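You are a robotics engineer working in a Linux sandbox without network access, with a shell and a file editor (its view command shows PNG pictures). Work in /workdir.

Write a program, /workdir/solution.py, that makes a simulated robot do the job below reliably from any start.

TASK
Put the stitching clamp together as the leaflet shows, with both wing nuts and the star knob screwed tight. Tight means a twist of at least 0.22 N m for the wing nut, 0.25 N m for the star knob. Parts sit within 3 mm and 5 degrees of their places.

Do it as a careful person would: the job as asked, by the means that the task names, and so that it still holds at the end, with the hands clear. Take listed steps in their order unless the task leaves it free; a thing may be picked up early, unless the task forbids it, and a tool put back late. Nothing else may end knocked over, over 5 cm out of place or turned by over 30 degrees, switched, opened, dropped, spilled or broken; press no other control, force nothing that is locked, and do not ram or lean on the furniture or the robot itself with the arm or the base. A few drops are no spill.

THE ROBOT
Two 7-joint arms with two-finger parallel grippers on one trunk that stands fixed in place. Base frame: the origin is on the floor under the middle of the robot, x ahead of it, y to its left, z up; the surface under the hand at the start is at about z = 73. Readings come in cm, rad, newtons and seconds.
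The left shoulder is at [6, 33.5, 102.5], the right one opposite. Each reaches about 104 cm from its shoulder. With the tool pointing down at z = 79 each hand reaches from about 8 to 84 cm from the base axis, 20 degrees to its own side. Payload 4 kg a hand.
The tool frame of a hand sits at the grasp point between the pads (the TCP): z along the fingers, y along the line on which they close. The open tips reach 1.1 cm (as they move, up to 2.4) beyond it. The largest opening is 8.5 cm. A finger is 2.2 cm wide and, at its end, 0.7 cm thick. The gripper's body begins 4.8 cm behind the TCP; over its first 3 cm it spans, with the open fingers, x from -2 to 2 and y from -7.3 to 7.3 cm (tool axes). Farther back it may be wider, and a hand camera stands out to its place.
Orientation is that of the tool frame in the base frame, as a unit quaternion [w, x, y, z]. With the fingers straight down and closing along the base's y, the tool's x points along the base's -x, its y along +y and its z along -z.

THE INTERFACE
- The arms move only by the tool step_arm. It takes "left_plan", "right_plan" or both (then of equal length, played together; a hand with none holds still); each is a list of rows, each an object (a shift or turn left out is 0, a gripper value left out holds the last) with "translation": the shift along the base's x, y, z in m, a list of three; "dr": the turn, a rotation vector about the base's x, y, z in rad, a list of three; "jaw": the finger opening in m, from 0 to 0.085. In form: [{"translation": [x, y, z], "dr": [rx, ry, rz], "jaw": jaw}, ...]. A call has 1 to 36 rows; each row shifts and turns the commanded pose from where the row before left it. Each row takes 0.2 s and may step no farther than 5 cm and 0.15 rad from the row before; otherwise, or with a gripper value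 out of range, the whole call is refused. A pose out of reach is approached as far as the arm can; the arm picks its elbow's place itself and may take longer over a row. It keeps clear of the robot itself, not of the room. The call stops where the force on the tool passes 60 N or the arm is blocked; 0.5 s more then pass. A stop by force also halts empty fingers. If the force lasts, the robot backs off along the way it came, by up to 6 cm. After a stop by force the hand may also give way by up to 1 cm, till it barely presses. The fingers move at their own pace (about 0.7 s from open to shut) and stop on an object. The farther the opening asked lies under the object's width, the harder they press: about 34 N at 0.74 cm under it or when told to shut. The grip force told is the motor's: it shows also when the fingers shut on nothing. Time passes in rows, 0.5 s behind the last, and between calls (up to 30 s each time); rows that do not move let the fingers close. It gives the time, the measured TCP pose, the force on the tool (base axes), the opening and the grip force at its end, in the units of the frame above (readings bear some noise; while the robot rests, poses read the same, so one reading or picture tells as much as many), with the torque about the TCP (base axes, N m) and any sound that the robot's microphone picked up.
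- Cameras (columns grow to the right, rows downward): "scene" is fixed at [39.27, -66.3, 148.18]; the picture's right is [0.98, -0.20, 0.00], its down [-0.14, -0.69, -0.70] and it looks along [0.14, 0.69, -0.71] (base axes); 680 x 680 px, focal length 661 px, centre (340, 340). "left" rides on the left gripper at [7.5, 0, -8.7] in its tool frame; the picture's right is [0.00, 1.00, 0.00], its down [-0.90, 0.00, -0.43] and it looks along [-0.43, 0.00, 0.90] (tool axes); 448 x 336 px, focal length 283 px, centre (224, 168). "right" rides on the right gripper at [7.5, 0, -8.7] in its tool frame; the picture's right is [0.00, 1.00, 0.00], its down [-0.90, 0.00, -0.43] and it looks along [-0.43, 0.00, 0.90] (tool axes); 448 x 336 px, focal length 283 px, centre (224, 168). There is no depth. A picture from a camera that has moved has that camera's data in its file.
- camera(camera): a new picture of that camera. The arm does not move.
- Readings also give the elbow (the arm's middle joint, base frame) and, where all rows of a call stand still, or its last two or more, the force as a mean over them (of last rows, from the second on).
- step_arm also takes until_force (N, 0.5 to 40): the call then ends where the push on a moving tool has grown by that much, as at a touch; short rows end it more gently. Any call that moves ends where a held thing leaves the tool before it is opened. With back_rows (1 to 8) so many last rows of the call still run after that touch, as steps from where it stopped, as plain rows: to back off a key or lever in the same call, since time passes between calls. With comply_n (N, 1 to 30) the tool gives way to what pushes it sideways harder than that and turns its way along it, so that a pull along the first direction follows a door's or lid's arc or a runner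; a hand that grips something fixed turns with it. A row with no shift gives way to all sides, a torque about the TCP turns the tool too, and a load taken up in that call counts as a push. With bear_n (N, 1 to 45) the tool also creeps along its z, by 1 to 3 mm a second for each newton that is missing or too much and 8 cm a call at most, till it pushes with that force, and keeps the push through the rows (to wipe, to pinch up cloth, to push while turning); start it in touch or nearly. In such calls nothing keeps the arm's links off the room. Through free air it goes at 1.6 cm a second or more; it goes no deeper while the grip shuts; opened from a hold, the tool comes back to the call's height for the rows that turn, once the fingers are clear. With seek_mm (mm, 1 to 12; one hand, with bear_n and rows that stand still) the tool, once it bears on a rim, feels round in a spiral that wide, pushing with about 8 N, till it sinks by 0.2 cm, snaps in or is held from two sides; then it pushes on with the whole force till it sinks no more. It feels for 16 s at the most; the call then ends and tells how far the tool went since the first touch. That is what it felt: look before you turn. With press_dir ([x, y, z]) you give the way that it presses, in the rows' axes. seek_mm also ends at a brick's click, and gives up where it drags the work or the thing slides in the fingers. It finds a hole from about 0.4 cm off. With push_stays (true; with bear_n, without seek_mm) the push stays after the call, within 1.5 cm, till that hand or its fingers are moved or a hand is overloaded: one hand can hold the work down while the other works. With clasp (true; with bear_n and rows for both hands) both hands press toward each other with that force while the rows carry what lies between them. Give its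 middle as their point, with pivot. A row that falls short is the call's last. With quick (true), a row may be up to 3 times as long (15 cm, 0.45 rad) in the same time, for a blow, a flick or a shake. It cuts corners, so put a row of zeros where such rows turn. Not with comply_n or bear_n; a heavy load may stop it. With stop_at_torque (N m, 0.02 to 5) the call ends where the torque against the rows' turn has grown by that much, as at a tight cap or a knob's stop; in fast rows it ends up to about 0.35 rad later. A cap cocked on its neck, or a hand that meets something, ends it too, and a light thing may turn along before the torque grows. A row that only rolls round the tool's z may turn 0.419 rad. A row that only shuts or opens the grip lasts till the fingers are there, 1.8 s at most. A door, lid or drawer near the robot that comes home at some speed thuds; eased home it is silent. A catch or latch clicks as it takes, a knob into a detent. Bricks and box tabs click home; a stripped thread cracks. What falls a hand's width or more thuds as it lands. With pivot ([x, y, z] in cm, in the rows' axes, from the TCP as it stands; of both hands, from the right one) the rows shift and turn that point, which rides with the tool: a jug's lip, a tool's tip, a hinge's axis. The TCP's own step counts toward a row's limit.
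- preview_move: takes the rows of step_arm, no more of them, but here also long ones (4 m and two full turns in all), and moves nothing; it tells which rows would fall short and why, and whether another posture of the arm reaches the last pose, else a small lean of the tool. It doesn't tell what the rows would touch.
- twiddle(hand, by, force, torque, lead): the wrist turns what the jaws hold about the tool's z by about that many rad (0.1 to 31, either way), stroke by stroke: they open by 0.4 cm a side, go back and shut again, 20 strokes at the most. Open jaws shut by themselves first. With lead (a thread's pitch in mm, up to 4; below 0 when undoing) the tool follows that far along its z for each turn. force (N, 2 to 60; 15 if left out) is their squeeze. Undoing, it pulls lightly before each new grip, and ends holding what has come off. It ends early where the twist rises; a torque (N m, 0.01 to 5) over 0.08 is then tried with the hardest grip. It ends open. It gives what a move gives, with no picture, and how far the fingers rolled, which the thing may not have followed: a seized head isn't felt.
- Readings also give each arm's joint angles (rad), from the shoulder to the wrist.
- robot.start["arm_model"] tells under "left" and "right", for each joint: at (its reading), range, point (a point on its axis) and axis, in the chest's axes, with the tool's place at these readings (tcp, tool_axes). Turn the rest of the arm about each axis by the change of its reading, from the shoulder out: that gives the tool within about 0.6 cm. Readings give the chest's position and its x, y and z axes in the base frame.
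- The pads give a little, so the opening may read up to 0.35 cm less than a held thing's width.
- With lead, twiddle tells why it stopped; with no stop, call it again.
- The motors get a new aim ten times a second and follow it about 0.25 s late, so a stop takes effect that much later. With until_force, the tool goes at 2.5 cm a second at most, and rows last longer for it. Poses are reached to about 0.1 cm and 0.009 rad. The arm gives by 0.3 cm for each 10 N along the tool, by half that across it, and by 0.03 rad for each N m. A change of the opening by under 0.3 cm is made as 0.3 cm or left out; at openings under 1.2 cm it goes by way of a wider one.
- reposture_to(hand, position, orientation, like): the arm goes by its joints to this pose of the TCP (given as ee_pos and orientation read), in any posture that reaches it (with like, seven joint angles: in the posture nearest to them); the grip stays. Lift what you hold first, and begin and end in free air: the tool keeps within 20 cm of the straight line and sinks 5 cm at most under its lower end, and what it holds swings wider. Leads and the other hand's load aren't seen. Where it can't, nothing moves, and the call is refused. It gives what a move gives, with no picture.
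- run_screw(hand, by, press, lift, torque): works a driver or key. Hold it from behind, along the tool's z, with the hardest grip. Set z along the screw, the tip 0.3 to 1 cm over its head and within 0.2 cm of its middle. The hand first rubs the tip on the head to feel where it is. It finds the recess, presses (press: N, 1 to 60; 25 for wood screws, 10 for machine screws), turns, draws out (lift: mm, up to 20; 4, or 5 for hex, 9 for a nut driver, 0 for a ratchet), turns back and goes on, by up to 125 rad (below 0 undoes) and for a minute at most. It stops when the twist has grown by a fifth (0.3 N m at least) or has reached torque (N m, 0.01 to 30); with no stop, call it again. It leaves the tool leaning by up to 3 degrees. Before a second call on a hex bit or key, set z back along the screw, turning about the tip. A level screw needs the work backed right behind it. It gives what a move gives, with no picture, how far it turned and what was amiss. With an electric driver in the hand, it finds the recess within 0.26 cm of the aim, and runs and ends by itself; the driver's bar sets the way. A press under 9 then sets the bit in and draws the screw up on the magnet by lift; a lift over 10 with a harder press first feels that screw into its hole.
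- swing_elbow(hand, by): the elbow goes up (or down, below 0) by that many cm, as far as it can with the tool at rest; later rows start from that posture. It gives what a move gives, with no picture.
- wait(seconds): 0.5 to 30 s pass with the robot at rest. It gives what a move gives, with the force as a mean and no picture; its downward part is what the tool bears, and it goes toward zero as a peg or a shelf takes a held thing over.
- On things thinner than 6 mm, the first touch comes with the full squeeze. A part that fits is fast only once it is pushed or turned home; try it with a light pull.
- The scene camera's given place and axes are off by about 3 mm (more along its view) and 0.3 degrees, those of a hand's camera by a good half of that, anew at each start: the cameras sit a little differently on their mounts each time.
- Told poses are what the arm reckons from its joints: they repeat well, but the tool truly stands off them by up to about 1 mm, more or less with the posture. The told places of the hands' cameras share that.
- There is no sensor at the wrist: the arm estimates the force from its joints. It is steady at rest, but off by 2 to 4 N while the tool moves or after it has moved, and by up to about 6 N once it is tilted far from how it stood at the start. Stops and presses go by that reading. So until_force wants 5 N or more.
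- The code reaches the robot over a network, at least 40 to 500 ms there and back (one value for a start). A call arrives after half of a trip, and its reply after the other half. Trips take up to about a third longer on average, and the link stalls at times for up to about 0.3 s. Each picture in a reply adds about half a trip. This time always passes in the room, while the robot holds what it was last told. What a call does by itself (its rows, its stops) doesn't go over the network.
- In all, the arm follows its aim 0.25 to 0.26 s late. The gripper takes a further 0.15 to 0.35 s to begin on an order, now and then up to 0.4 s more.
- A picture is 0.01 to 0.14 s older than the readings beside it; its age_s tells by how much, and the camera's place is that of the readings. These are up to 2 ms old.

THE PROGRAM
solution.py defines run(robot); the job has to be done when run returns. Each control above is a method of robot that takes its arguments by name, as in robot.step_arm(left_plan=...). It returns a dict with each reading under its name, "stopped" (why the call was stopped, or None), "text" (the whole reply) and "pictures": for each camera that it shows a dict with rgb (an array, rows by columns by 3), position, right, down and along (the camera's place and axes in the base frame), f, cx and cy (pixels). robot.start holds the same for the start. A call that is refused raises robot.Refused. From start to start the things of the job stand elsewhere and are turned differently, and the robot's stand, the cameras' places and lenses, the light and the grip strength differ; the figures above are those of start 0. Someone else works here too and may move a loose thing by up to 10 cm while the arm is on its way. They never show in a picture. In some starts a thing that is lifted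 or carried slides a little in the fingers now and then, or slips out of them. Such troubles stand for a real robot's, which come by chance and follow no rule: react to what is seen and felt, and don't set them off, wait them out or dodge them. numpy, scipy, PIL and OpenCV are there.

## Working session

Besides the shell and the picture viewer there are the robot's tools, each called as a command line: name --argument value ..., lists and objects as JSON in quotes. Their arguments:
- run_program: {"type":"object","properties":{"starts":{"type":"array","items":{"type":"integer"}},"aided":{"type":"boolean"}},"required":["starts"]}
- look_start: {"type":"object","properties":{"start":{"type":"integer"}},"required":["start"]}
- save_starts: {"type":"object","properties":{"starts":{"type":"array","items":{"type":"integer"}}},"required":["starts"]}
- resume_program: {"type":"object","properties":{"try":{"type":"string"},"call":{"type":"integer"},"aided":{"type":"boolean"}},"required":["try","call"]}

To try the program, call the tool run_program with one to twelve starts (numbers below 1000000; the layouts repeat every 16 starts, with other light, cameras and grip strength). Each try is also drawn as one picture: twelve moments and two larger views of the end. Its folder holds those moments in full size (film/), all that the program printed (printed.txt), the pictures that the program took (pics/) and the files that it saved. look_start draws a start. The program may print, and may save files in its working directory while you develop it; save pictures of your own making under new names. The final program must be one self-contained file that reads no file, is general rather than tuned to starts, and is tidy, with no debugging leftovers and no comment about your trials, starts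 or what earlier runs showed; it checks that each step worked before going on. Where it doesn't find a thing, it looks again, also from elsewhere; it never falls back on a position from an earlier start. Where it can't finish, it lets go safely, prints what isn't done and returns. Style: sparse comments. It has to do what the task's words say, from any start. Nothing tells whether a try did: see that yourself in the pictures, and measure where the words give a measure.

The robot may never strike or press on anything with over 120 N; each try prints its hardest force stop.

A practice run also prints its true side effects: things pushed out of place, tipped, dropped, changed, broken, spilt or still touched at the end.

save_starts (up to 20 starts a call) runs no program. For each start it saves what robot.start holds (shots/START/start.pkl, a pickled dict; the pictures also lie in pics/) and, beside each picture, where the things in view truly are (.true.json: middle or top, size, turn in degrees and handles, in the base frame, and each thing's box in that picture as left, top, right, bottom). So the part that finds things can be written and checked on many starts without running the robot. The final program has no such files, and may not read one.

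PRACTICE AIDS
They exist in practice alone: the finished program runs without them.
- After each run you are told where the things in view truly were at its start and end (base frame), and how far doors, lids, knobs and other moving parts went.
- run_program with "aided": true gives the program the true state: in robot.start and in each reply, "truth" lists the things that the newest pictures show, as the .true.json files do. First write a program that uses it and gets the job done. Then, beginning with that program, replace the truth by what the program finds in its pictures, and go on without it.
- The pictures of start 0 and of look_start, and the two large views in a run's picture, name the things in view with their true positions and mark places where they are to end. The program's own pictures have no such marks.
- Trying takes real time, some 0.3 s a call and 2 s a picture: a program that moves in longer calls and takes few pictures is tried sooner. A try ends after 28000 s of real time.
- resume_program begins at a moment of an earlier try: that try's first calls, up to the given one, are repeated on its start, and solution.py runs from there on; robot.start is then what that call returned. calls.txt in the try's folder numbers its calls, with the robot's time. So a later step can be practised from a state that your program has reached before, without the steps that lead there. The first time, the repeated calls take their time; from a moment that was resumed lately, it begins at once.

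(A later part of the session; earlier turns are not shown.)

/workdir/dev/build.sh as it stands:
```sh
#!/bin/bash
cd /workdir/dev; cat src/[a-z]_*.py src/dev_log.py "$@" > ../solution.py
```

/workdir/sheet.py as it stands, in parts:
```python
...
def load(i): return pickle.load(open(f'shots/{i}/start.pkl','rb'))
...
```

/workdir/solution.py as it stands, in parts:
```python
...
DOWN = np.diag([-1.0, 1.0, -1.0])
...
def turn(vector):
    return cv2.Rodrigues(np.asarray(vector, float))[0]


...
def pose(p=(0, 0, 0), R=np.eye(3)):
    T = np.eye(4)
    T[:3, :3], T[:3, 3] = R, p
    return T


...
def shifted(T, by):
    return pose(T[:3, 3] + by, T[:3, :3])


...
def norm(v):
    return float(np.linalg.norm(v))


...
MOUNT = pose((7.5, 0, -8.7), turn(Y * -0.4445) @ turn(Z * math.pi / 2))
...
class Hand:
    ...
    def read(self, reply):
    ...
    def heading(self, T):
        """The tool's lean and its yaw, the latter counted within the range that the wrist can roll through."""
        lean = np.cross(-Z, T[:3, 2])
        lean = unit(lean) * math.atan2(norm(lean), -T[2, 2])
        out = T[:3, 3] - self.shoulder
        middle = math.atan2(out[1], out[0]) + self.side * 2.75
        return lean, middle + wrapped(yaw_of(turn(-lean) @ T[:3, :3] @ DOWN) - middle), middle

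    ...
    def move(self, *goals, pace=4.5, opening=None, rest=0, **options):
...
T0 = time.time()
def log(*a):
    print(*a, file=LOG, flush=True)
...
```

```bash
cd /workdir; cat runs/008_start4/log.txt | cut -c1-260 | tail -90; cat runs/008_start4/calls.txt | tail -75 | cut -c1-120; cat dev/util.py
```

```text
chest axes: [[1.0, 0.0, 0.0], [0.0, 1.0, 0.0], [0.0, 0.0, 1.0]]
    view 4
TRUTH [('bolted', [51.2, 6.2, 78.6], -91.0), ('wing n', [51.3, 10.4, 82.9], -179.0)]
    312.6 r n1 [51.26 10.41 84.27] e[-0.03  0.04 -0.04] q7 -0.99 w4.57 0.1 F[0.7 1.  0.6] Tz-0.12   
    314.4 r n2 [51.36 10.38 90.31] e[0.07 0.01 0.  ] q7 -0.96 w4.57 0.1 F[ 0.   1.8 -1. ] Tz-0.1   
    318.1 r n10 [63.63 -3.   87.09] e[-0.07  0.13  0.09] q7 1.10 w6.08 0.1 F[0.8 0.2 0.1] Tz-0.27   
    view 5
    319.8 r n5 [59.23 -5.61 81.65] e[-0.07  0.09  0.04] q7 0.97 w6.08 0.0 F[ 0.9 -1.8  1.6] Tz-0.09   
    view 6
found star knob [59.33 -5.73 74.39 y-71.1 t0.2] 0.7472703729332707
    320.6 r n1 [59.29 -5.55 79.5 ] e[-0.04  0.18  0.  ] q7 0.96 w6.08 0.0 F[ 0.5 -1.5  1.3] Tz-0.09   
    322.2 r n3 [59.44 -5.6  78.38] e[0.11 0.13 0.66] q7 0.96 w6.08 0.1 F[ 1.9 -1.   1.4] Tz-0.15 {'until_force': 10} stopped in row 3 (right hand): the force on the tool changed by as much as  
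    324.1 r n2 [59.5  -5.65 78.45] e[ 0.06 -0.05  0.07] q7 0.96 w4.0 19.8 F[0.3 0.1 0.4] Tz-0.05   
held expected [-0.02 0.00 4.06 y-179.8 t179.6] 4.0
    325.0 r n2 [59.49 -5.67 79.46] e[ 0.05 -0.07  0.08] q7 0.97 w4.0 19.7 F[ 1.  -0.6 -0.2] Tz-0.28   
    326.5 r n4 [59.47 -5.59 89.27] e[0.03 0.01 0.05] q7 1.03 w4.0 19.7 F[1.5 0.5 1.6] Tz-0.01   
    328.2 r n5 [51.07 -3.25 89.32] e[ 0.01 -0.04  0.07] q7 1.43 w4.0 19.8 F[0.6 1.1 0.1] Tz-0.03   
    view 7
    329.4 r n3 [55.47  3.42 89.18] e[-0.   -0.04 -0.01] q7 1.50 w4.0 20.1 F[3.7 0.5 0.7] Tz-0.15   
    view 8
  held [-0.05 -0.01 4.06 y179.7 t179.6] 0.68
  held [-0.05 -0.01 4.06 y179.5 t179.6] 0.66
  single [51.13 6.15 74.57 y-91.6 t0.0] 0.84
  single [51.18 6.16 74.58 y-92.0 t0.1] 0.78
base [51.15 6.15 74.54 y-91.7 t0.1] 0.8065616392665816
    330.7 r n2 [51.03  1.37 89.25] e[ 0.05 -0.1   0.06] q7 1.37 w4.0 19.6 F[1.2 1.2 0.8] Tz-0.03   
seat z 85.74409985912888 entry z 86.77409985912888
    331.6 r n2 [51.    1.46 87.13] e[ 0.02 -0.01  0.06] q7 1.36 w4.0 20.1 F[ 0.6 -0.3 -0.5] Tz0.03   
    334.0 r n8 [50.98  1.42 86.4 ] e[ 0.   -0.05  0.23] q7 1.35 w4.0 19.4 F[ 0.2 -0.2  2. ] Tz-0.04 {'until_force': 5} stopped in row 8 (right hand): the force on the tool changed by as much as  
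KNOB touch depth 0.3740998591288758
    view 9
TRUTH [('bolted', [51.1, 6.2, 78.6], -92.0), ('wing n', [51.2, 10.4, 82.9], -179.0), ('star k', [51.0, 1.4, 83.6], 145.0)]
    334.8 r n1 [50.97  1.42 86.4 ] e[-0.01  0.    0.15] q7 1.35 w4.0 19.7 F[-0.2 -0.7  4.2] Tz-0.04   
    338.2 r n9 [51.03  1.4  86.32] e[ 0.05 -0.02  0.14] q7 -1.13 w4.0 19.9 F[-2.3 -2.3  3.1] Tz0.0 {'stop_at_torque': 0.2}  
depth 0.4540998591288883
    view 10
TRUTH [('bolted', [51.1, 6.2, 78.6], -92.0), ('wing n', [51.3, 10.4, 82.9], -179.0), ('star k', [51.0, 1.4, 83.6], -61.0)]
TWIDDLE 401.7 [51.1   1.5  85.95] None {'stopped': None, 'clock': 401.7, 'fingers rolled': 14.312, 'strokes': 6} ft_elbow: [7.7, 33.89, 144.51]
right_ee_pos: [51.1, 1.5, 85.95]
right_orientation: [0.003, -0.163, 0.987, 0.0]
right_force: [1.6, -0.3, 0.6]
right_mean force: [1.53, -0.29, 0.54]
right_wrist_torque: [0.12, 0.11, -0.27]
right_width: 6.01
right_finger_force: 0.0
right_joint angles: [1.056, 0.874, 0.794, 1.34, -0.63, 1.178, -3.023]
right_elbow: [22.7, -5.01, 129.12]
chest position: [0.01, -0.0, 102.47]
chest axes: [[1.0, 0.0, 0.0], [0.0, 1.0, 0.0], [0.0, 0.0, 1.0]]
fingers rolled: 14.312
strokes: 6
    view 11
TRUTH [('bolted', [51.2, 6.3, 78.6], -92.0), ('wing n', [51.4, 10.5, 82.9], -179.0), ('star k', [51.1, 1.5, 83.3], -161.0)]
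TWIDDLE 463.1 [51.07  1.5  85.71] None {'stopped': None, 'clock': 463.1, 'fingers rolled': 12.392, 'strokes': 5} w: [7.7, 33.89, 144.51]
right_ee_pos: [51.07, 1.5, 85.71]
right_orientation: [0.002, -0.248, 0.969, -0.008]
right_force: [0.9, 2.2, 1.0]
right_mean force: [0.82, 2.17, 0.96]
right_wrist_torque: [-0.15, -0.03, -0.19]
right_width: 6.01
right_finger_force: 0.0
right_joint angles: [1.019, 0.857, 0.702, 1.332, -0.546, 1.148, -2.911]
right_elbow: [23.42, -5.99, 129.69]
chest position: [0.01, -0.0, 102.47]
chest axes: [[1.0, 0.0, 0.0], [0.0, 1.0, 0.0], [0.0, 0.0, 1.0]]
fingers rolled: 12.392
strokes: 5
    view 12
TRUTH [('bolted', [51.2, 6.3, 78.6], -92.0), ('wing n', [51.4, 10.5, 82.9], -179.0), ('star k', [51.1, 1.5, 83.0], -151.0)]
TWIDDLE 517.8 [51.05  1.55 85.71] the twist at the wrist rose to the torque asked for {'stopped': 'the twist at the wrist rose to the torque asked for', 'clock': 517.8, 'fingers rolled': 7.418, 'strokes': 5} 71]
right_orientation: [0.013, 0.998, -0.053, 0.005]
right_force: [2.1, 0.4, 1.2]
right_mean force: [1.98, 0.48, 1.13]
right_wrist_torque: [0.27, 0.2, -0.15]
right_width: 6.01
right_finger_force: 0.1
right_joint angles: [0.7, 0.785, 0.063, 1.304, -0.021, 1.063, -0.75]
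right_elbow: [29.12, -14.19, 132.21]
chest position: [0.01, -0.0, 102.47]
chest axes: [[1.0, 0.0, 0.0], [0.0, 1.0, 0.0], [0.0, 0.0, 1.0]]
fingers rolled: 7.418
strokes: 5
stopped: the twist at the wrist rose to the torque asked for
    view 13
TRUTH [('bolted', [52.1, 6.2, 78.6], -102.0), ('wing n', [53.0, 10.3, 82.9], 170.0), ('star k', [51.1, 1.5, 82.9], 114.0)]
    518.6 r n1 [51.05  1.55 85.7 ] e[ 0.    0.   -0.01] q7 -0.75 w6.01 0.0 F[2.1 0.5 1.2] Tz-0.14   
    519.6 r n2 [51.03  1.55 91.72] e[-0.02  0.    0.01] q7 -0.75 w6.01 0.0 F[ 1.  -0.8  1.1] Tz-0.18   
    view 14
TRUTH [('bolted', [52.1, 6.2, 78.6], -102.0), ('wing n', [53.0, 10.3, 82.9], 170.0), ('star k', [51.1, 1.5, 82.9], 114.0)]
real 1478.1482124328613
185 212.4 s step_arm
186 212.5 s camera
187 214.1 s step_arm
188 214.1 s camera
189 215.0 s step_arm
190 216.7 s step_arm
191 218.2 s step_arm
192 219.2 s step_arm
193 220.5 s step_arm
194 223.0 s step_arm
195 223.1 s camera
196 224.3 s step_arm
197 224.4 s camera
198 226.4 s step_arm
199 227.4 s step_arm
200 228.5 s step_arm
201 231.0 s step_arm
202 231.0 s camera
203 231.8 s step_arm
204 236.3 s step_arm
205 237.1 s step_arm
206 242.7 s step_arm
207 245.5 s step_arm
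208 245.6 s camera
209 250.4 s step_arm
210 254.0 s step_arm
211 258.8 s step_arm
212 262.4 s step_arm
213 267.0 s step_arm
214 269.8 s step_arm
215 275.3 s step_arm
216 278.1 s step_arm
217 278.2 s camera
218 283.1 s step_arm
219 285.9 s step_arm
220 291.2 s step_arm
221 294.0 s step_arm
222 299.4 s step_arm
223 300.8 s step_arm
224 300.8 s camera
225 306.3 s step_arm
226 306.4 s camera
227 311.1 s step_arm
228 311.2 s camera
229 312.6 s step_arm
230 314.4 s step_arm
231 318.1 s step_arm
232 318.2 s camera
233 319.8 s step_arm
234 319.8 s camera
235 320.6 s step_arm
236 322.2 s step_arm
237 324.1 s step_arm
238 325.0 s step_arm
239 326.5 s step_arm
240 328.2 s step_arm
241 328.3 s camera
242 329.4 s step_arm
243 329.5 s camera
244 330.7 s step_arm
245 331.6 s step_arm
246 334.0 s step_arm
247 334.1 s camera
248 334.8 s step_arm
249 338.2 s step_arm
250 338.2 s camera
251 401.7 s twiddle
252 401.9 s camera
253 463.1 s twiddle
254 463.1 s camera
255 517.8 s twiddle
256 517.8 s camera
257 518.6 s step_arm
258 519.6 s step_arm
259 519.6 s camera
import pickle,numpy as np,cv2
np.set_printoptions(precision=3,suppress=True,linewidth=200)
def grid(ims,out,cols=3,scale=1.0,names=None,interp=cv2.INTER_CUBIC):
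    ims=[cv2.resize(np.ascontiguousarray(i),None,fx=scale,fy=scale,interpolation=interp if scale>=1 else cv2.INTER_AREA) for i in ims]
    ims=[np.dstack([i]*3) if i.ndim==2 else i for i in ims]
    H=max(i.shape[0] for i in ims);W=max(i.shape[1] for i in ims)
    rows=(len(ims)+cols-1)//cols
    M=np.zeros((rows*H,cols*W,3),np.uint8)
    for k,im in enumerate(ims):
        if names: cv2.putText(im,str(names[k]),(3,12),0,0.42,(255,255,0),1)
        M[k//cols*H:k//cols*H+im.shape[0],k%cols*W:k%cols*W+im.shape[1]]=im
    cv2.imwrite(out,M[...,::-1])
def proj(pic,P):
    d=np.asarray(P,float)-pic['position']; z=d@pic['along']
    return np.stack([pic['f']*(d@pic['right'])/z+pic['cx']-0.5,pic['f']*(d@pic['down'])/z+pic['cy']-0.5],-1)
def rect(pic,o,eu,ev,ur,vr,ppc=40,ticks=True):
    u=np.arange(ur[0],ur[1],1/ppc); v=np.arange(vr[1],vr[0],-1/ppc)
    P=np.array(o,float)+u[None,:,None]*np.array(eu,float)+v[:,None,None]*np.array(ev,float)
    m=proj(pic,P).astype(np.float32)
    im=cv2.remap(pic['rgb'],m[...,0],m[...,1],cv2.INTER_CUBIC)
    if ticks:
        for a in range(int(np.ceil(ur[0])),int(ur[1])+1):
            x=int((a-ur[0])*ppc); 
            cv2.putText(im,str(a),(x+1,im.shape[0]-3),0,0.35,(255,255,0),1)
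            for b in range(int(np.ceil(vr[0])),int(vr[1])+1):
                y=int((vr[1]-b)*ppc); cv2.circle(im,(x,y),1,(255,0,255),-1)
        for b in range(int(np.ceil(vr[0])),int(vr[1])+1):
            cv2.putText(im,str(b),(2,int((vr[1]-b)*ppc)),0,0.35,(255,255,0),1)
    return im
```

View /workdir/start0/pics/000_scene.png

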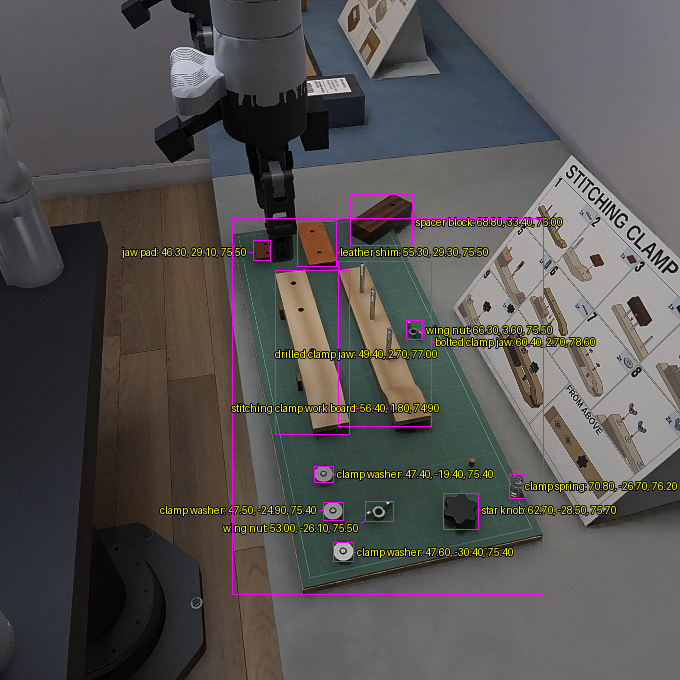

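```bash
cd /workdir/dev; cat > e8.py <<'EOF'

def down(p,yaw): return pose(p,turn(Z*yaw)@DOWN)
def run(robot):
    H={n:Hand(robot,n) for n in('left','right')}; L,R=H['left'],H['right']
    things={}
    def note(ts):
        for t in ts: things[(t['name'],round(t['centre'][0]),round(t['centre'][1]))]=t
    def look(h,tag):
        v=h.look(); note(h.last_look['truth']); tags.append(tag); return v
    tags=[]
    note(robot.start['truth'])
    board=[t for t in things.values() if 'work board' in t['name']][0]; bx,by=board['centre'][:2]
    def park(h): h.move(down([h.aim[0,3],h.aim[1,3],max(h.aim[2,3],95)],h.heading(h.aim)[1]),down([28,h.side*52,98],h.side*1.57))
    def overhead(h,x,y,z):
        Rt=turn(X*-h.side*0.4445)@turn(Z*h.side*math.pi/2)@DOWN
        return pose(np.array([x,y,z])-Rt@MOUNT[:3,3],Rt)
    park(R)
    for h in (L,R):
        h.move(overhead(h,44,h.side*18,118),rest=1); look(h,'high')
        for y,dx in ((7,-3),(21,4),(35,-3)):
            h.move(overhead(h,bx+dx,by+h.side*y,104),rest=1); look(h,'survey')
        park(h)
    for h in (L,R):
        for t in list(things.values()):
            if t['name'] in('wing nut','star knob','clamp spring','spacer block'):
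                x,y=t['centre'][:2]
                near=min((L,R),key=lambda g:norm(g.shoulder[:2]-(x,y)))
                if near is not h: continue
                g=down([x,y,86],h.side*1.57)
                h.move(pose([*h.aim[:2,3],max(h.aim[2,3],88)],h.aim[:3,:3]),shifted(g,X*-5.5+Z*2),shifted(g,X*-5.5),rest=1); look(h,(t['name'],x,y))
                h.move(shifted(g,X*(5.5 if x<bx+12 and x<62 else 1)),rest=1); look(h,(t['name'],x,y))
        park(h)
    pickle.dump(dict(things=list(things.values()),tags=tags,mounts={n:h.mount for n,h in H.items()},start={k:v for k,v in robot.start.items()}),open('meta.pkl','wb'))
    log('real',time.time()-T0)
EOF
./build.sh e8.py; python -c "import ast;ast.parse(open('/workdir/solution.py').read())"; python - <<'EOF'
import json,glob
d=json.load(open(glob.glob('/workdir/shots/6/pics/*scene.true.json')[0]))
for t in d['things']: print(t)
EOF
```

```text
{'name': 'bolted clamp jaw', 'centre': [46.5, 10.3, 78.6], 'size': [34.5, 5.0, 8.2], 'yaw': -90.0, 'tilt': 0, 'foot_top_z': [74.5, 82.6], 'box': [223, 305, 445, 384]}
{'name': 'spacer block', 'centre': [59.6, 39.5, 75.3], 'size': [12.5, 5.0, 3.0], 'yaw': 88.0, 'tilt': 20, 'foot_top_z': [73.0, 77.7], 'box': [146, 210, 225, 260]}
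{'name': 'leather shim', 'centre': [42.0, 37.1, 75.5], 'size': [12.5, 5.0, 0.4], 'yaw': -90.0, 'tilt': 0, 'foot_top_z': [75.3, 75.7], 'box': [121, 308, 205, 354]}
{'name': 'jaw pad', 'centre': [33.0, 37.1, 75.5], 'size': [5.0, 4.3, 0.4], 'yaw': -90.0, 'tilt': 0, 'foot_top_z': [75.3, 75.7], 'box': [124, 366, 163, 398]}
{'name': 'clamp spring', 'centre': [37.7, -22.5, 76.2], 'size': [1.4, 1.3, 3.4], 'yaw': -48.0, 'tilt': 0, 'foot_top_z': [74.5, 77.9], 'box': [523, 441, 536, 456]}
{'name': 'drilled clamp jaw', 'centre': [35.5, 10.6, 77.0], 'size': [31.0, 5.0, 3.4], 'yaw': -90.0, 'tilt': 0, 'foot_top_z': [75.2, 78.7], 'box': [209, 362, 416, 450]}
{'name': 'clamp washer', 'centre': [33.0, -11.4, 75.4], 'size': [2.4, 2.3, 0.2], 'yaw': -90.0, 'tilt': 0, 'foot_top_z': [75.3, 75.5], 'box': [442, 453, 458, 469]}
{'name': 'clamp washer', 'centre': [33.0, -16.9, 75.4], 'size': [2.4, 2.3, 0.2], 'yaw': -90.0, 'tilt': 0, 'foot_top_z': [75.3, 75.5], 'box': [478, 462, 494, 478]}
{'name': 'clamp washer', 'centre': [33.0, -22.4, 75.4], 'size': [2.4, 2.3, 0.2], 'yaw': -90.0, 'tilt': 0, 'foot_top_z': [75.3, 75.5], 'box': [514, 471, 530, 487]}
{'name': 'wing nut', 'centre': [24.6, 4.1, 73.6], 'size': [3.8, 1.5, 2.0], 'yaw': -64.0, 'tilt': 120, 'foot_top_z': [72.5, 74.8], 'box': [323, 482, 349, 499]}
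{'name': 'wing nut', 'centre': [39.3, -26.3, 74.0], 'size': [3.8, 1.5, 2.0], 'yaw': -4.0, 'tilt': 0, 'foot_top_z': [73.0, 75.0], 'box': [547, 436, 559, 461]}
{'name': 'star knob', 'centre': [48.7, -21.2, 75.7], 'size': [4.5, 4.0, 2.4], 'yaw': -134.0, 'tilt': 0, 'foot_top_z': [74.5, 76.9], 'box': [519, 367, 549, 393]}
{'name': 'stitching clamp work board', 'centre': [42.5, 9.6, 74.9], 'size': [70.0, 30.0, 3.9], 'yaw': -90.0, 'tilt': 0, 'foot_top_z': [73.0, 76.9], 'box': [102, 244, 567, 523]}
{'name': 'stitching clamp leaflet', 'centre': [71.9, 1.0, 86.3], 'size': [42.0, 19.3, 26.5], 'yaw': -94.0, 'tilt': 0, 'foot_top_z': [73.0, 99.5], 'box': [290, 71, 568, 316]}
```

run_program --starts '[16,17,18,19,20,21,22,23,24,25,26,27]' --aided true

```text
start 16: the program ran to its end; ended at 64 s after 41 calls; force stops 0; side effects: none; picture: runs/009_start16/film.png
truly, at the start (base frame, cm): bolted clamp jaw middle [60.4, 2.7, 78.6], turned -89.0 degrees; spacer block middle [68.8, 33.4, 76.0], turned 36.0 degrees; leather shim middle [55.3, 29.3, 75.5], turned -89.0 degrees; jaw pad middle [46.3, 29.1, 75.5], turned -89.0 degrees; clamp spring middle [70.8, -26.7, 76.2], turned -157.0 degrees; drilled clamp jaw middle [49.4, 2.7, 77.0], turned -89.0 degrees; clamp washer middle [47.4, -19.4, 75.4], turned -89.0 degrees; clamp washer middle [47.5, -24.9, 75.4], turned -89.0 degrees; clamp washer middle [47.6, -30.4, 75.4], turned -89.0 degrees; wing nut middle [66.3, 3.6, 75.5], turned -67.0 degrees; wing nut middle [53.0, -26.1, 75.5], turned 17.0 degrees; star knob middle [62.7, -28.5, 75.7], turned -55.0 degrees; stitching clamp work board middle [56.4, 1.8, 74.9], turned -89.0 degrees
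truly, at the end (base frame, cm): bolted clamp jaw middle [60.4, 2.7, 78.6], turned -89.0 degrees; spacer block middle [68.8, 33.4, 76.0], turned 36.0 degrees; leather shim middle [55.3, 29.3, 75.5], turned -89.0 degrees; jaw pad middle [46.3, 29.1, 75.5], turned -89.0 degrees; clamp spring middle [70.8, -26.7, 76.2], turned -157.0 degrees; drilled clamp jaw middle [49.4, 2.7, 77.0], turned -89.0 degrees; clamp washer middle [47.4, -19.4, 75.4], turned -89.0 degrees; clamp washer middle [47.5, -24.9, 75.4], turned -89.0 degrees; clamp washer middle [47.6, -30.4, 75.4], turned -89.0 degrees; wing nut middle [66.3, 3.6, 75.5], turned -67.0 degrees; wing nut middle [53.0, -26.1, 75.5], turned 17.0 degrees; star knob middle [62.7, -28.5, 75.7], turned -55.0 degrees

start 17: the program ran to its end; ended at 56 s after 41 calls; force stops 0; side effects: none; picture: runs/009_start17/film.png
truly, at the start (base frame, cm): bolted clamp jaw middle [51.9, 4.8, 78.6], turned -91.0 degrees; spacer block middle [56.7, 31.5, 76.0], turned -89.0 degrees; leather shim middle [47.7, 31.7, 75.5], turned -91.0 degrees; jaw pad middle [38.7, 31.8, 75.5], turned -91.0 degrees; clamp spring middle [35.5, -2.3, 76.2], turned -135.0 degrees; drilled clamp jaw middle [40.9, 5.2, 77.0], turned -91.0 degrees; clamp washer middle [38.1, -16.7, 75.4], turned -91.0 degrees; clamp washer middle [38.0, -22.2, 75.4], turned -91.0 degrees; clamp washer middle [37.9, -27.7, 75.4], turned -91.0 degrees; wing nut middle [43.2, -25.0, 75.5], turned -136.0 degrees; wing nut middle [47.2, 1.9, 75.5], turned 88.0 degrees; star knob middle [53.6, -33.4, 74.4], turned 167.0 degrees; stitching clamp work board middle [47.9, 4.1, 74.9], turned -91.0 degrees; stitching clamp leaflet middle [76.7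, -3.2, 86.3], turned -90.0 degrees
truly, at the end (base frame, cm): bolted clamp jaw middle [51.9, 4.8, 78.6], turned -91.0 degrees; spacer block middle [56.7, 31.5, 76.0], turned -89.0 degrees; leather shim middle [47.7, 31.7, 75.5], turned -91.0 degrees; jaw pad middle [38.7, 31.8, 75.5], turned -91.0 degrees; clamp spring middle [35.5, -2.3, 76.2], turned -135.0 degrees; drilled clamp jaw middle [40.9, 5.2, 77.0], turned -91.0 degrees; clamp washer middle [38.1, -16.7, 75.4], turned -91.0 degrees; clamp washer middle [38.0, -22.2, 75.4], turned -91.0 degrees; clamp washer middle [37.9, -27.7, 75.4], turned -91.0 degrees; wing nut middle [43.2, -25.0, 75.5], turned -136.0 degrees; wing nut middle [47.2, 1.9, 75.5], turned 88.0 degrees; star knob middle [53.6, -33.4, 74.4], turned 167.0 degrees

start 18: the program ran to its end; ended at 51 s after 41 calls; force stops 0; side effects: none; picture: runs/009_start18/film.png
truly, at the start (base frame, cm): bolted clamp jaw middle [46.5, 0.4, 78.6], turned -90.0 degrees; spacer block middle [55.1, 31.3, 76.0], turned 157.0 degrees; leather shim middle [42.0, 27.1, 75.5], turned -90.0 degrees; jaw pad middle [33.0, 27.1, 75.5], turned -90.0 degrees; clamp spring middle [47.7, -22.8, 76.2], turned -34.0 degrees; drilled clamp jaw middle [35.5, 0.6, 77.0], turned -90.0 degrees; clamp washer middle [33.0, -21.4, 75.4], turned -90.0 degrees; clamp washer middle [33.0, -26.9, 75.4], turned -90.0 degrees; clamp washer middle [33.0, -32.4, 75.4], turned -90.0 degrees; wing nut middle [40.9, -28.2, 75.5], turned -97.0 degrees; wing nut middle [29.9, -36.8, 74.0], turned 169.0 degrees; star knob middle [55.6, -24.8, 75.7], turned 30.0 degrees; stitching clamp work board middle [42.5, -0.4, 74.9], turned -90.0 degrees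; stitching clamp leaflet middle [72.5, -2.9, 86.3], turned -93.0 degrees
truly, at the end (base frame, cm): bolted clamp jaw middle [46.5, 0.4, 78.6], turned -90.0 degrees; spacer block middle [55.1, 31.3, 76.0], turned 157.0 degrees; leather shim middle [42.0, 27.1, 75.5], turned -90.0 degrees; jaw pad middle [33.0, 27.1, 75.5], turned -90.0 degrees; clamp spring middle [47.7, -22.8, 76.2], turned -34.0 degrees; drilled clamp jaw middle [35.5, 0.6, 77.0], turned -90.0 degrees; clamp washer middle [33.0, -21.4, 75.4], turned -90.0 degrees; clamp washer middle [33.0, -26.9, 75.4], turned -90.0 degrees; clamp washer middle [33.0, -32.4, 75.4], turned -90.0 degrees; wing nut middle [40.9, -28.2, 75.5], turned -97.0 degrees; wing nut middle [29.9, -36.8, 74.0], turned 169.0 degrees; star knob middle [55.6, -24.8, 75.7], turned 30.0 degrees

start 19: the program ran to its end; ended at 56 s after 41 calls; force stops 0; side effects: none; picture: runs/009_start19/film.png
truly, at the start (base frame, cm): bolted clamp jaw middle [53.6, 4.7, 78.6], turned 91.0 degrees; spacer block middle [67.6, 40.2, 75.6], turned -105.0 degrees; leather shim middle [50.5, 34.1, 75.5], turned -90.0 degrees; jaw pad middle [41.5, 34.1, 75.5], turned -90.0 degrees; clamp spring middle [54.9, -25.4, 76.2], turned -90.0 degrees; drilled clamp jaw middle [44.1, 7.6, 77.0], turned -90.0 degrees; clamp washer middle [41.7, -14.4, 75.4], turned -90.0 degrees; clamp washer middle [41.7, -19.9, 75.4], turned -90.0 degrees; clamp washer middle [41.7, -25.4, 75.4], turned -90.0 degrees; wing nut middle [66.0, -19.0, 75.5], turned 10.0 degrees; wing nut middle [64.4, 2.6, 75.5], turned -169.0 degrees; star knob middle [48.9, -25.3, 75.7], turned -37.0 degrees; stitching clamp work board middle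 [51.1, 6.6, 74.9], turned -90.0 degrees; stitching clamp leaflet middle [84.1, 5.6, 86.3], turned -93.0 degrees
truly, at the end (base frame, cm): bolted clamp jaw middle [53.6, 4.7, 78.6], turned 91.0 degrees; spacer block middle [67.6, 40.2, 75.6], turned -105.0 degrees; leather shim middle [50.5, 34.1, 75.5], turned -90.0 degrees; drilled clamp jaw middle [44.1, 7.6, 77.0], turned -90.0 degrees; clamp washer middle [41.7, -14.4, 75.4], turned -90.0 degrees; clamp washer middle [41.7, -19.9, 75.4], turned -90.0 degrees; clamp washer middle [41.7, -25.4, 75.4], turned -90.0 degrees; wing nut middle [64.4, 2.6, 75.5], turned -169.0 degrees

start 20: the program ran to its end; ended at 53 s after 41 calls; force stops 0; side effects: none; picture: runs/009_start20/film.png
truly, at the start (base frame, cm): bolted clamp jaw middle [51.4, 6.3, 78.6], turned -91.0 degrees; spacer block middle [59.9, 34.2, 76.0], turned -76.0 degrees; leather shim middle [47.3, 33.1, 75.5], turned -91.0 degrees; jaw pad middle [38.3, 33.3, 75.5], turned -91.0 degrees; clamp spring middle [33.4, -22.8, 76.2], turned -3.0 degrees; drilled clamp jaw middle [40.4, 6.7, 77.0], turned -91.0 degrees; clamp washer middle [37.5, -15.2, 75.4], turned -91.0 degrees; clamp washer middle [37.4, -20.7, 75.4], turned -91.0 degrees; clamp washer middle [37.3, -26.2, 75.4], turned -91.0 degrees; wing nut middle [43.1, -25.5, 75.5], turned -18.0 degrees; wing nut middle [32.3, -8.3, 75.5], turned -146.0 degrees; star knob middle [59.3, -5.7, 75.7], turned 109.0 degrees; stitching clamp work board middle [47.3, 5.6, 74.9], turned -91.0 degrees; stitching clamp leaflet middle [77.9, -1.8, 86.3], turned -91.0 degrees
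truly, at the end (base frame, cm): bolted clamp jaw middle [51.4, 6.3, 78.6], turned -91.0 degrees; spacer block middle [59.9, 34.2, 76.0], turned -76.0 degrees; leather shim middle [47.3, 33.1, 75.5], turned -91.0 degrees; jaw pad middle [38.3, 33.3, 75.5], turned -91.0 degrees; clamp spring middle [33.4, -22.8, 76.2], turned -3.0 degrees; drilled clamp jaw middle [40.4, 6.7, 77.0], turned -91.0 degrees; clamp washer middle [37.5, -15.2, 75.4], turned -91.0 degrees; clamp washer middle [37.4, -20.7, 75.4], turned -91.0 degrees; wing nut middle [32.3, -8.3, 75.5], turned -146.0 degrees; star knob middle [59.3, -5.7, 75.7], turned 109.0 degrees

start 21: the program ran to its end; ended at 63 s after 41 calls; force stops 0; side effects: none; picture: runs/009_start21/film.png
truly, at the start (base frame, cm): bolted clamp jaw middle [51.5, -4.8, 78.6], turned -89.0 degrees; spacer block middle [57.4, 24.6, 76.0], turned -6.0 degrees; leather shim middle [46.5, 21.9, 75.5], turned -89.0 degrees; jaw pad middle [37.5, 21.7, 75.5], turned -89.0 degrees; clamp spring middle [60.9, -9.7, 76.2], turned 135.0 degrees; drilled clamp jaw middle [40.5, -4.7, 77.0], turned -89.0 degrees; clamp washer middle [38.5, -26.8, 75.4], turned -89.0 degrees; clamp washer middle [38.6, -32.3, 75.4], turned -89.0 degrees; clamp washer middle [38.7, -37.8, 75.4], turned -89.0 degrees; wing nut middle [31.3, -6.4, 74.2], turned -150.0 degrees; wing nut middle [61.2, -21.7, 75.5], turned -116.0 degrees; star knob middle [47.4, -32.3, 75.7], turned 102.0 degrees; stitching clamp work board middle [47.5, -5.6, 74.9], turned -89.0 degrees; stitching clamp leaflet middle [75.4, -6.6, 86.3], turned -90.0 degrees
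truly, at the end (base frame, cm): bolted clamp jaw middle [51.5, -4.8, 78.6], turned -89.0 degrees; spacer block middle [57.4, 24.6, 76.0], turned -6.0 degrees; leather shim middle [46.5, 21.9, 75.5], turned -89.0 degrees; jaw pad middle [37.5, 21.7, 75.5], turned -89.0 degrees; clamp spring middle [60.9, -9.7, 76.2], turned 135.0 degrees; drilled clamp jaw middle [40.5, -4.7, 77.0], turned -89.0 degrees; clamp washer middle [38.5, -26.8, 75.4], turned -89.0 degrees; clamp washer middle [38.6, -32.3, 75.4], turned -89.0 degrees; clamp washer middle [38.7, -37.8, 75.4], turned -89.0 degrees; wing nut middle [31.3, -6.4, 74.2], turned -150.0 degrees; wing nut middle [61.2, -21.7, 75.5], turned -116.0 degrees; star knob middle [47.4, -32.3, 75.7], turned 102.0 degrees

start 22: the program ran to its end; ended at 52 s after 41 calls; force stops 0; side effects: none; picture: runs/009_start22/film.png
truly, at the start (base frame, cm): bolted clamp jaw middle [46.5, 10.3, 78.6], turned -90.0 degrees; spacer block middle [59.6, 39.5, 75.3], turned 88.0 degrees; leather shim middle [42.0, 37.1, 75.5], turned -90.0 degrees; jaw pad middle [33.0, 37.1, 75.5], turned -90.0 degrees; clamp spring middle [37.7, -22.5, 76.2], turned -48.0 degrees; drilled clamp jaw middle [35.5, 10.6, 77.0], turned -90.0 degrees; clamp washer middle [33.0, -11.4, 75.4], turned -90.0 degrees; clamp washer middle [33.0, -16.9, 75.4], turned -90.0 degrees; clamp washer middle [33.0, -22.4, 75.4], turned -90.0 degrees; wing nut middle [24.6, 4.1, 73.6], turned -64.0 degrees; wing nut middle [39.3, -26.3, 74.0], turned -4.0 degrees; star knob middle [48.7, -21.2, 75.7], turned -134.0 degrees; stitching clamp work board middle [42.5, 9.6, 74.9], turned -90.0 degrees; stitching clamp leaflet middle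 [71.9, 1.0, 86.3], turned -94.0 degrees
truly, at the end (base frame, cm): bolted clamp jaw middle [46.5, 10.3, 78.6], turned -90.0 degrees; spacer block middle [59.6, 39.5, 75.3], turned 88.0 degrees; leather shim middle [42.0, 37.1, 75.5], turned -90.0 degrees; jaw pad middle [33.0, 37.1, 75.5], turned -90.0 degrees; clamp spring middle [37.7, -22.5, 76.2], turned -48.0 degrees; drilled clamp jaw middle [35.5, 10.6, 77.0], turned -90.0 degrees; clamp washer middle [33.0, -11.4, 75.4], turned -90.0 degrees; clamp washer middle [33.0, -16.9, 75.4], turned -90.0 degrees; clamp washer middle [33.0, -22.4, 75.4], turned -90.0 degrees; wing nut middle [24.6, 4.1, 73.6], turned -64.0 degrees; wing nut middle [39.3, -26.3, 74.0], turned -4.0 degrees; star knob middle [48.7, -21.2, 75.7], turned -134.0 degrees; stitching clamp work board middle [42.5, 9.6, 74.9], turned -90.0 degrees

start 23: the program ran to its end; ended at 52 s after 41 calls; force stops 0; side effects: none; picture: runs/009_start23/film.png
truly, at the start (base frame, cm): bolted clamp jaw middle [50.7, 4.6, 78.6], turned -89.0 degrees; spacer block middle [58.9, 38.2, 76.0], turned -109.0 degrees; leather shim middle [45.8, 31.3, 75.5], turned -89.0 degrees; jaw pad middle [36.8, 31.1, 75.5], turned -89.0 degrees; clamp spring middle [51.1, -28.7, 76.2], turned 14.0 degrees; drilled clamp jaw middle [39.7, 4.7, 77.0], turned -89.0 degrees; clamp washer middle [37.6, -17.4, 75.4], turned -89.0 degrees; clamp washer middle [37.7, -22.9, 75.4], turned -89.0 degrees; clamp washer middle [37.8, -28.4, 75.4], turned -89.0 degrees; wing nut middle [53.0, -20.2, 75.5], turned 42.0 degrees; wing nut middle [58.4, -4.9, 75.5], turned -28.0 degrees; star knob middle [57.9, -13.7, 75.7], turned 26.0 degrees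; stitching clamp work board middle [46.7, 3.8, 74.9], turned -89.0 degrees; stitching clamp leaflet middle [75.9, 6.2, 86.3], turned -88.0 degrees
truly, at the end (base frame, cm): bolted clamp jaw middle [50.7, 4.6, 78.6], turned -89.0 degrees; spacer block middle [58.9, 38.2, 76.0], turned -109.0 degrees; leather shim middle [45.8, 31.3, 75.5], turned -89.0 degrees; jaw pad middle [36.8, 31.1, 75.5], turned -89.0 degrees; clamp spring middle [51.1, -28.7, 76.2], turned 14.0 degrees; drilled clamp jaw middle [39.7, 4.7, 77.0], turned -89.0 degrees; clamp washer middle [37.6, -17.4, 75.4], turned -89.0 degrees; clamp washer middle [37.7, -22.9, 75.4], turned -89.0 degrees; clamp washer middle [37.8, -28.4, 75.4], turned -89.0 degrees; wing nut middle [53.0, -20.2, 75.5], turned 42.0 degrees; wing nut middle [58.4, -4.9, 75.5], turned -28.0 degrees; star knob middle [57.9, -13.7, 75.7], turned 26.0 degrees

start 24: the program ran to its end; ended at 51 s after 41 calls; force stops 0; side effects: none; picture: runs/009_start24/film.png
truly, at the start (base frame, cm): bolted clamp jaw middle [45.3, -0.4, 78.6], turned 92.0 degrees; spacer block middle [47.8, 32.0, 76.0], turned -42.0 degrees; leather shim middle [35.9, 26.0, 75.5], turned -90.0 degrees; jaw pad middle [26.9, 26.1, 75.5], turned -90.0 degrees; clamp spring middle [22.4, -23.2, 76.2], turned 5.0 degrees; drilled clamp jaw middle [29.2, -0.4, 77.0], turned -90.0 degrees; clamp washer middle [26.5, -22.4, 75.4], turned -90.0 degrees; clamp washer middle [26.4, -27.9, 75.4], turned -90.0 degrees; clamp washer middle [26.4, -33.4, 75.4], turned -90.0 degrees; wing nut middle [49.4, -20.8, 75.5], turned -37.0 degrees; wing nut middle [35.9, -17.7, 75.5], turned -8.0 degrees; star knob middle [47.1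, -27.0, 75.7], turned -29.0 degrees; stitching clamp work board middle [36.2, -1.5, 74.9], turned -90.0 degrees; stitching clamp leaflet middle [66.0, -9.0, 86.3], turned -99.0 degrees
truly, at the end (base frame, cm): bolted clamp jaw middle [45.3, -0.4, 78.6], turned 92.0 degrees; spacer block middle [47.8, 32.0, 76.0], turned -42.0 degrees; leather shim middle [35.9, 26.0, 75.5], turned -90.0 degrees; jaw pad middle [26.9, 26.1, 75.5], turned -90.0 degrees; clamp spring middle [22.4, -23.2, 76.2], turned 5.0 degrees; drilled clamp jaw middle [29.2, -0.4, 77.0], turned -90.0 degrees; clamp washer middle [26.5, -22.4, 75.4], turned -90.0 degrees; clamp washer middle [26.4, -27.9, 75.4], turned -90.0 degrees; clamp washer middle [26.4, -33.4, 75.4], turned -90.0 degrees; wing nut middle [49.4, -20.8, 75.5], turned -37.0 degrees; wing nut middle [35.9, -17.7, 75.5], turned -8.0 degrees; star knob middle [47.1, -27.0, 75.7], turned -29.0 degrees

start 25: the program ran to its end; ended at 57 s after 41 calls; force stops 0; side effects: none; picture: runs/009_start25/film.png
truly, at the start (base frame, cm): bolted clamp jaw middle [44.3, -8.6, 78.6], turned 85.0 degrees; spacer block middle [49.8, 23.4, 76.0], turned 14.0 degrees; leather shim middle [37.0, 17.1, 75.5], turned -90.0 degrees; jaw pad middle [28.0, 17.1, 75.5], turned -90.0 degrees; clamp spring middle [50.4, -42.6, 76.2], turned -159.0 degrees; drilled clamp jaw middle [30.5, -9.4, 77.0], turned -90.0 degrees; clamp washer middle [28.0, -31.4, 75.4], turned -90.0 degrees; clamp washer middle [28.0, -36.9, 75.4], turned -90.0 degrees; clamp washer middle [28.0, -42.4, 75.4], turned -90.0 degrees; wing nut middle [32.5, -34.8, 75.5], turned -175.0 degrees; wing nut middle [44.9, -29.5, 75.5], turned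 176.0 degrees; star knob middle [34.2, -40.4, 75.7], turned -29.0 degrees; stitching clamp work board middle [37.5, -10.4, 74.9], turned -90.0 degrees; stitching clamp leaflet middle [64.5, -21.5, 86.3], turned -91.0 degrees
truly, at the end (base frame, cm): bolted clamp jaw middle [44.3, -8.6, 78.6], turned 85.0 degrees; spacer block middle [49.8, 23.4, 76.0], turned 14.0 degrees; leather shim middle [37.0, 17.1, 75.5], turned -90.0 degrees; jaw pad middle [28.0, 17.1, 75.5], turned -90.0 degrees; clamp spring middle [50.4, -42.6, 76.2], turned -159.0 degrees; drilled clamp jaw middle [30.5, -9.4, 77.0], turned -90.0 degrees; clamp washer middle [28.0, -31.4, 75.4], turned -90.0 degrees; clamp washer middle [28.0, -36.9, 75.4], turned -90.0 degrees; clamp washer middle [28.0, -42.4, 75.4], turned -90.0 degrees; wing nut middle [32.5, -34.8, 75.5], turned -175.0 degrees; wing nut middle [44.9, -29.5, 75.5], turned 176.0 degrees; star knob middle [34.2, -40.4, 75.7], turned -29.0 degrees

start 26: the program ran to its end; ended at 70 s after 41 calls; force stops 0; side effects: none; picture: runs/009_start26/film.png
truly, at the start (base frame, cm): bolted clamp jaw middle [61.4, 0.7, 78.6], turned -89.0 degrees; spacer block middle [72.6, 33.2, 75.9], turned -34.0 degrees; leather shim middle [56.5, 27.4, 75.5], turned -89.0 degrees; jaw pad middle [47.5, 27.3, 75.5], turned -89.0 degrees; clamp spring middle [40.6, -12.7, 73.7], turned 94.0 degrees; drilled clamp jaw middle [50.4, 0.8, 77.0], turned -89.0 degrees; clamp washer middle [48.3, -21.2, 75.4], turned -89.0 degrees; clamp washer middle [48.4, -26.7, 75.4], turned -89.0 degrees; clamp washer middle [48.4, -32.2, 75.4], turned -89.0 degrees; wing nut middle [70.6, -5.1, 75.5], turned 65.0 degrees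; wing nut middle [44.4, -36.2, 74.0], turned 169.0 degrees; star knob middle [62.0, -33.2, 75.7], turned -87.0 degrees; stitching clamp work board middle [57.4, -0.1, 74.9], turned -89.0 degrees; stitching clamp leaflet middle [85.6, -2.7, 86.3], turned -88.0 degrees
truly, at the end (base frame, cm): bolted clamp jaw middle [61.4, 0.7, 78.6], turned -89.0 degrees; spacer block middle [72.6, 33.2, 75.9], turned -34.0 degrees; leather shim middle [56.5, 27.4, 75.5], turned -89.0 degrees; jaw pad middle [47.5, 27.3, 75.5], turned -89.0 degrees; clamp spring middle [40.6, -12.7, 73.7], turned 94.0 degrees; drilled clamp jaw middle [50.4, 0.8, 77.0], turned -89.0 degrees; clamp washer middle [48.3, -21.2, 75.4], turned -89.0 degrees; clamp washer middle [48.4, -26.7, 75.4], turned -89.0 degrees; clamp washer middle [48.4, -32.2, 75.4], turned -89.0 degrees; wing nut middle [70.6, -5.1, 75.5], turned 65.0 degrees; wing nut middle [44.4, -36.2, 74.0], turned 169.0 degrees; star knob middle [62.0, -33.2, 75.7], turned -87.0 degrees

start 27: the program ran to its end; ended at 58 s after 41 calls; force stops 0; side effects: none; picture: runs/009_start27/film.png
truly, at the start (base frame, cm): bolted clamp jaw middle [46.5, -9.0, 78.6], turned -89.0 degrees; spacer block middle [53.6, 25.0, 76.0], turned 35.0 degrees; leather shim middle [41.6, 17.6, 75.5], turned -89.0 degrees; jaw pad middle [32.6, 17.5, 75.5], turned -89.0 degrees; clamp spring middle [46.6, -30.4, 76.2], turned 104.0 degrees; drilled clamp jaw middle [35.5, -9.0, 77.0], turned -89.0 degrees; clamp washer middle [33.4, -31.0, 75.4], turned -89.0 degrees; clamp washer middle [33.5, -36.5, 75.4], turned -89.0 degrees; clamp washer middle [33.6, -42.0, 75.4], turned -89.0 degrees; wing nut middle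 [26.1, -35.0, 74.0], turned -93.0 degrees; wing nut middle [56.1, -11.7, 75.5], turned 30.0 degrees; star knob middle [56.0, -17.7, 75.7], turned -94.0 degrees; stitching clamp work board middle [42.6, -9.8, 74.9], turned -89.0 degrees; stitching clamp leaflet middle [71.3, -14.4, 86.3], turned -94.0 degrees
truly, at the end (base frame, cm): bolted clamp jaw middle [46.5, -9.0, 78.6], turned -89.0 degrees; spacer block middle [53.6, 25.0, 76.0], turned 35.0 degrees; leather shim middle [41.6, 17.6, 75.5], turned -89.0 degrees; jaw pad middle [32.6, 17.5, 75.5], turned -89.0 degrees; clamp spring middle [46.6, -30.4, 76.2], turned 104.0 degrees; drilled clamp jaw middle [35.5, -9.0, 77.0], turned -89.0 degrees; clamp washer middle [33.4, -31.0, 75.4], turned -89.0 degrees; clamp washer middle [33.5, -36.5, 75.4], turned -89.0 degrees; clamp washer middle [33.6, -42.0, 75.4], turned -89.0 degrees; wing nut middle [26.1, -35.0, 74.0], turned -93.0 degrees; wing nut middle [56.1, -11.7, 75.5], turned 30.0 degrees; star knob middle [56.0, -17.7, 75.7], turned -94.0 degrees
```

```bash
cd /workdir; tail -qn1 runs/009*/log.txt; ls -la --time-style=full-iso runs/009*/meta.pkl | awk '{print $7,$9}'; grep -c "" runs/009*/log.txt | head -3; grep -h "e\[" runs/009*/log.txt | awk 'length>125' | head
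```

```text
real 60.56107306480408
real 62.67625689506531
real 52.0846803188324
real 62.63358783721924
real 61.43162274360657
real 61.2780020236969
real 53.66708183288574
real 58.34390044212341
real 58.21468949317932
real 65.19099473953247
real 70.51403164863586
real 63.81799364089966
23:42:40.434477311 runs/009_start16/meta.pkl
23:42:05.194882895 runs/009_start17/meta.pkl
23:42:34.461637531 runs/009_start18/meta.pkl
23:42:05.347295786 runs/009_start19/meta.pkl
23:41:24.240881156 runs/009_start20/meta.pkl
23:42:41.720700168 runs/009_start21/meta.pkl
23:42:34.994224989 runs/009_start22/meta.pkl
23:41:20.873858277 runs/009_start23/meta.pkl
23:41:20.730474398 runs/009_start24/meta.pkl
23:41:27.893968769 runs/009_start25/meta.pkl
23:42:12.981909531 runs/009_start26/meta.pkl
23:42:06.745704193 runs/009_start27/meta.pkl
runs/009_start16/log.txt:42
runs/009_start17/log.txt:42
runs/009_start18/log.txt:42
```

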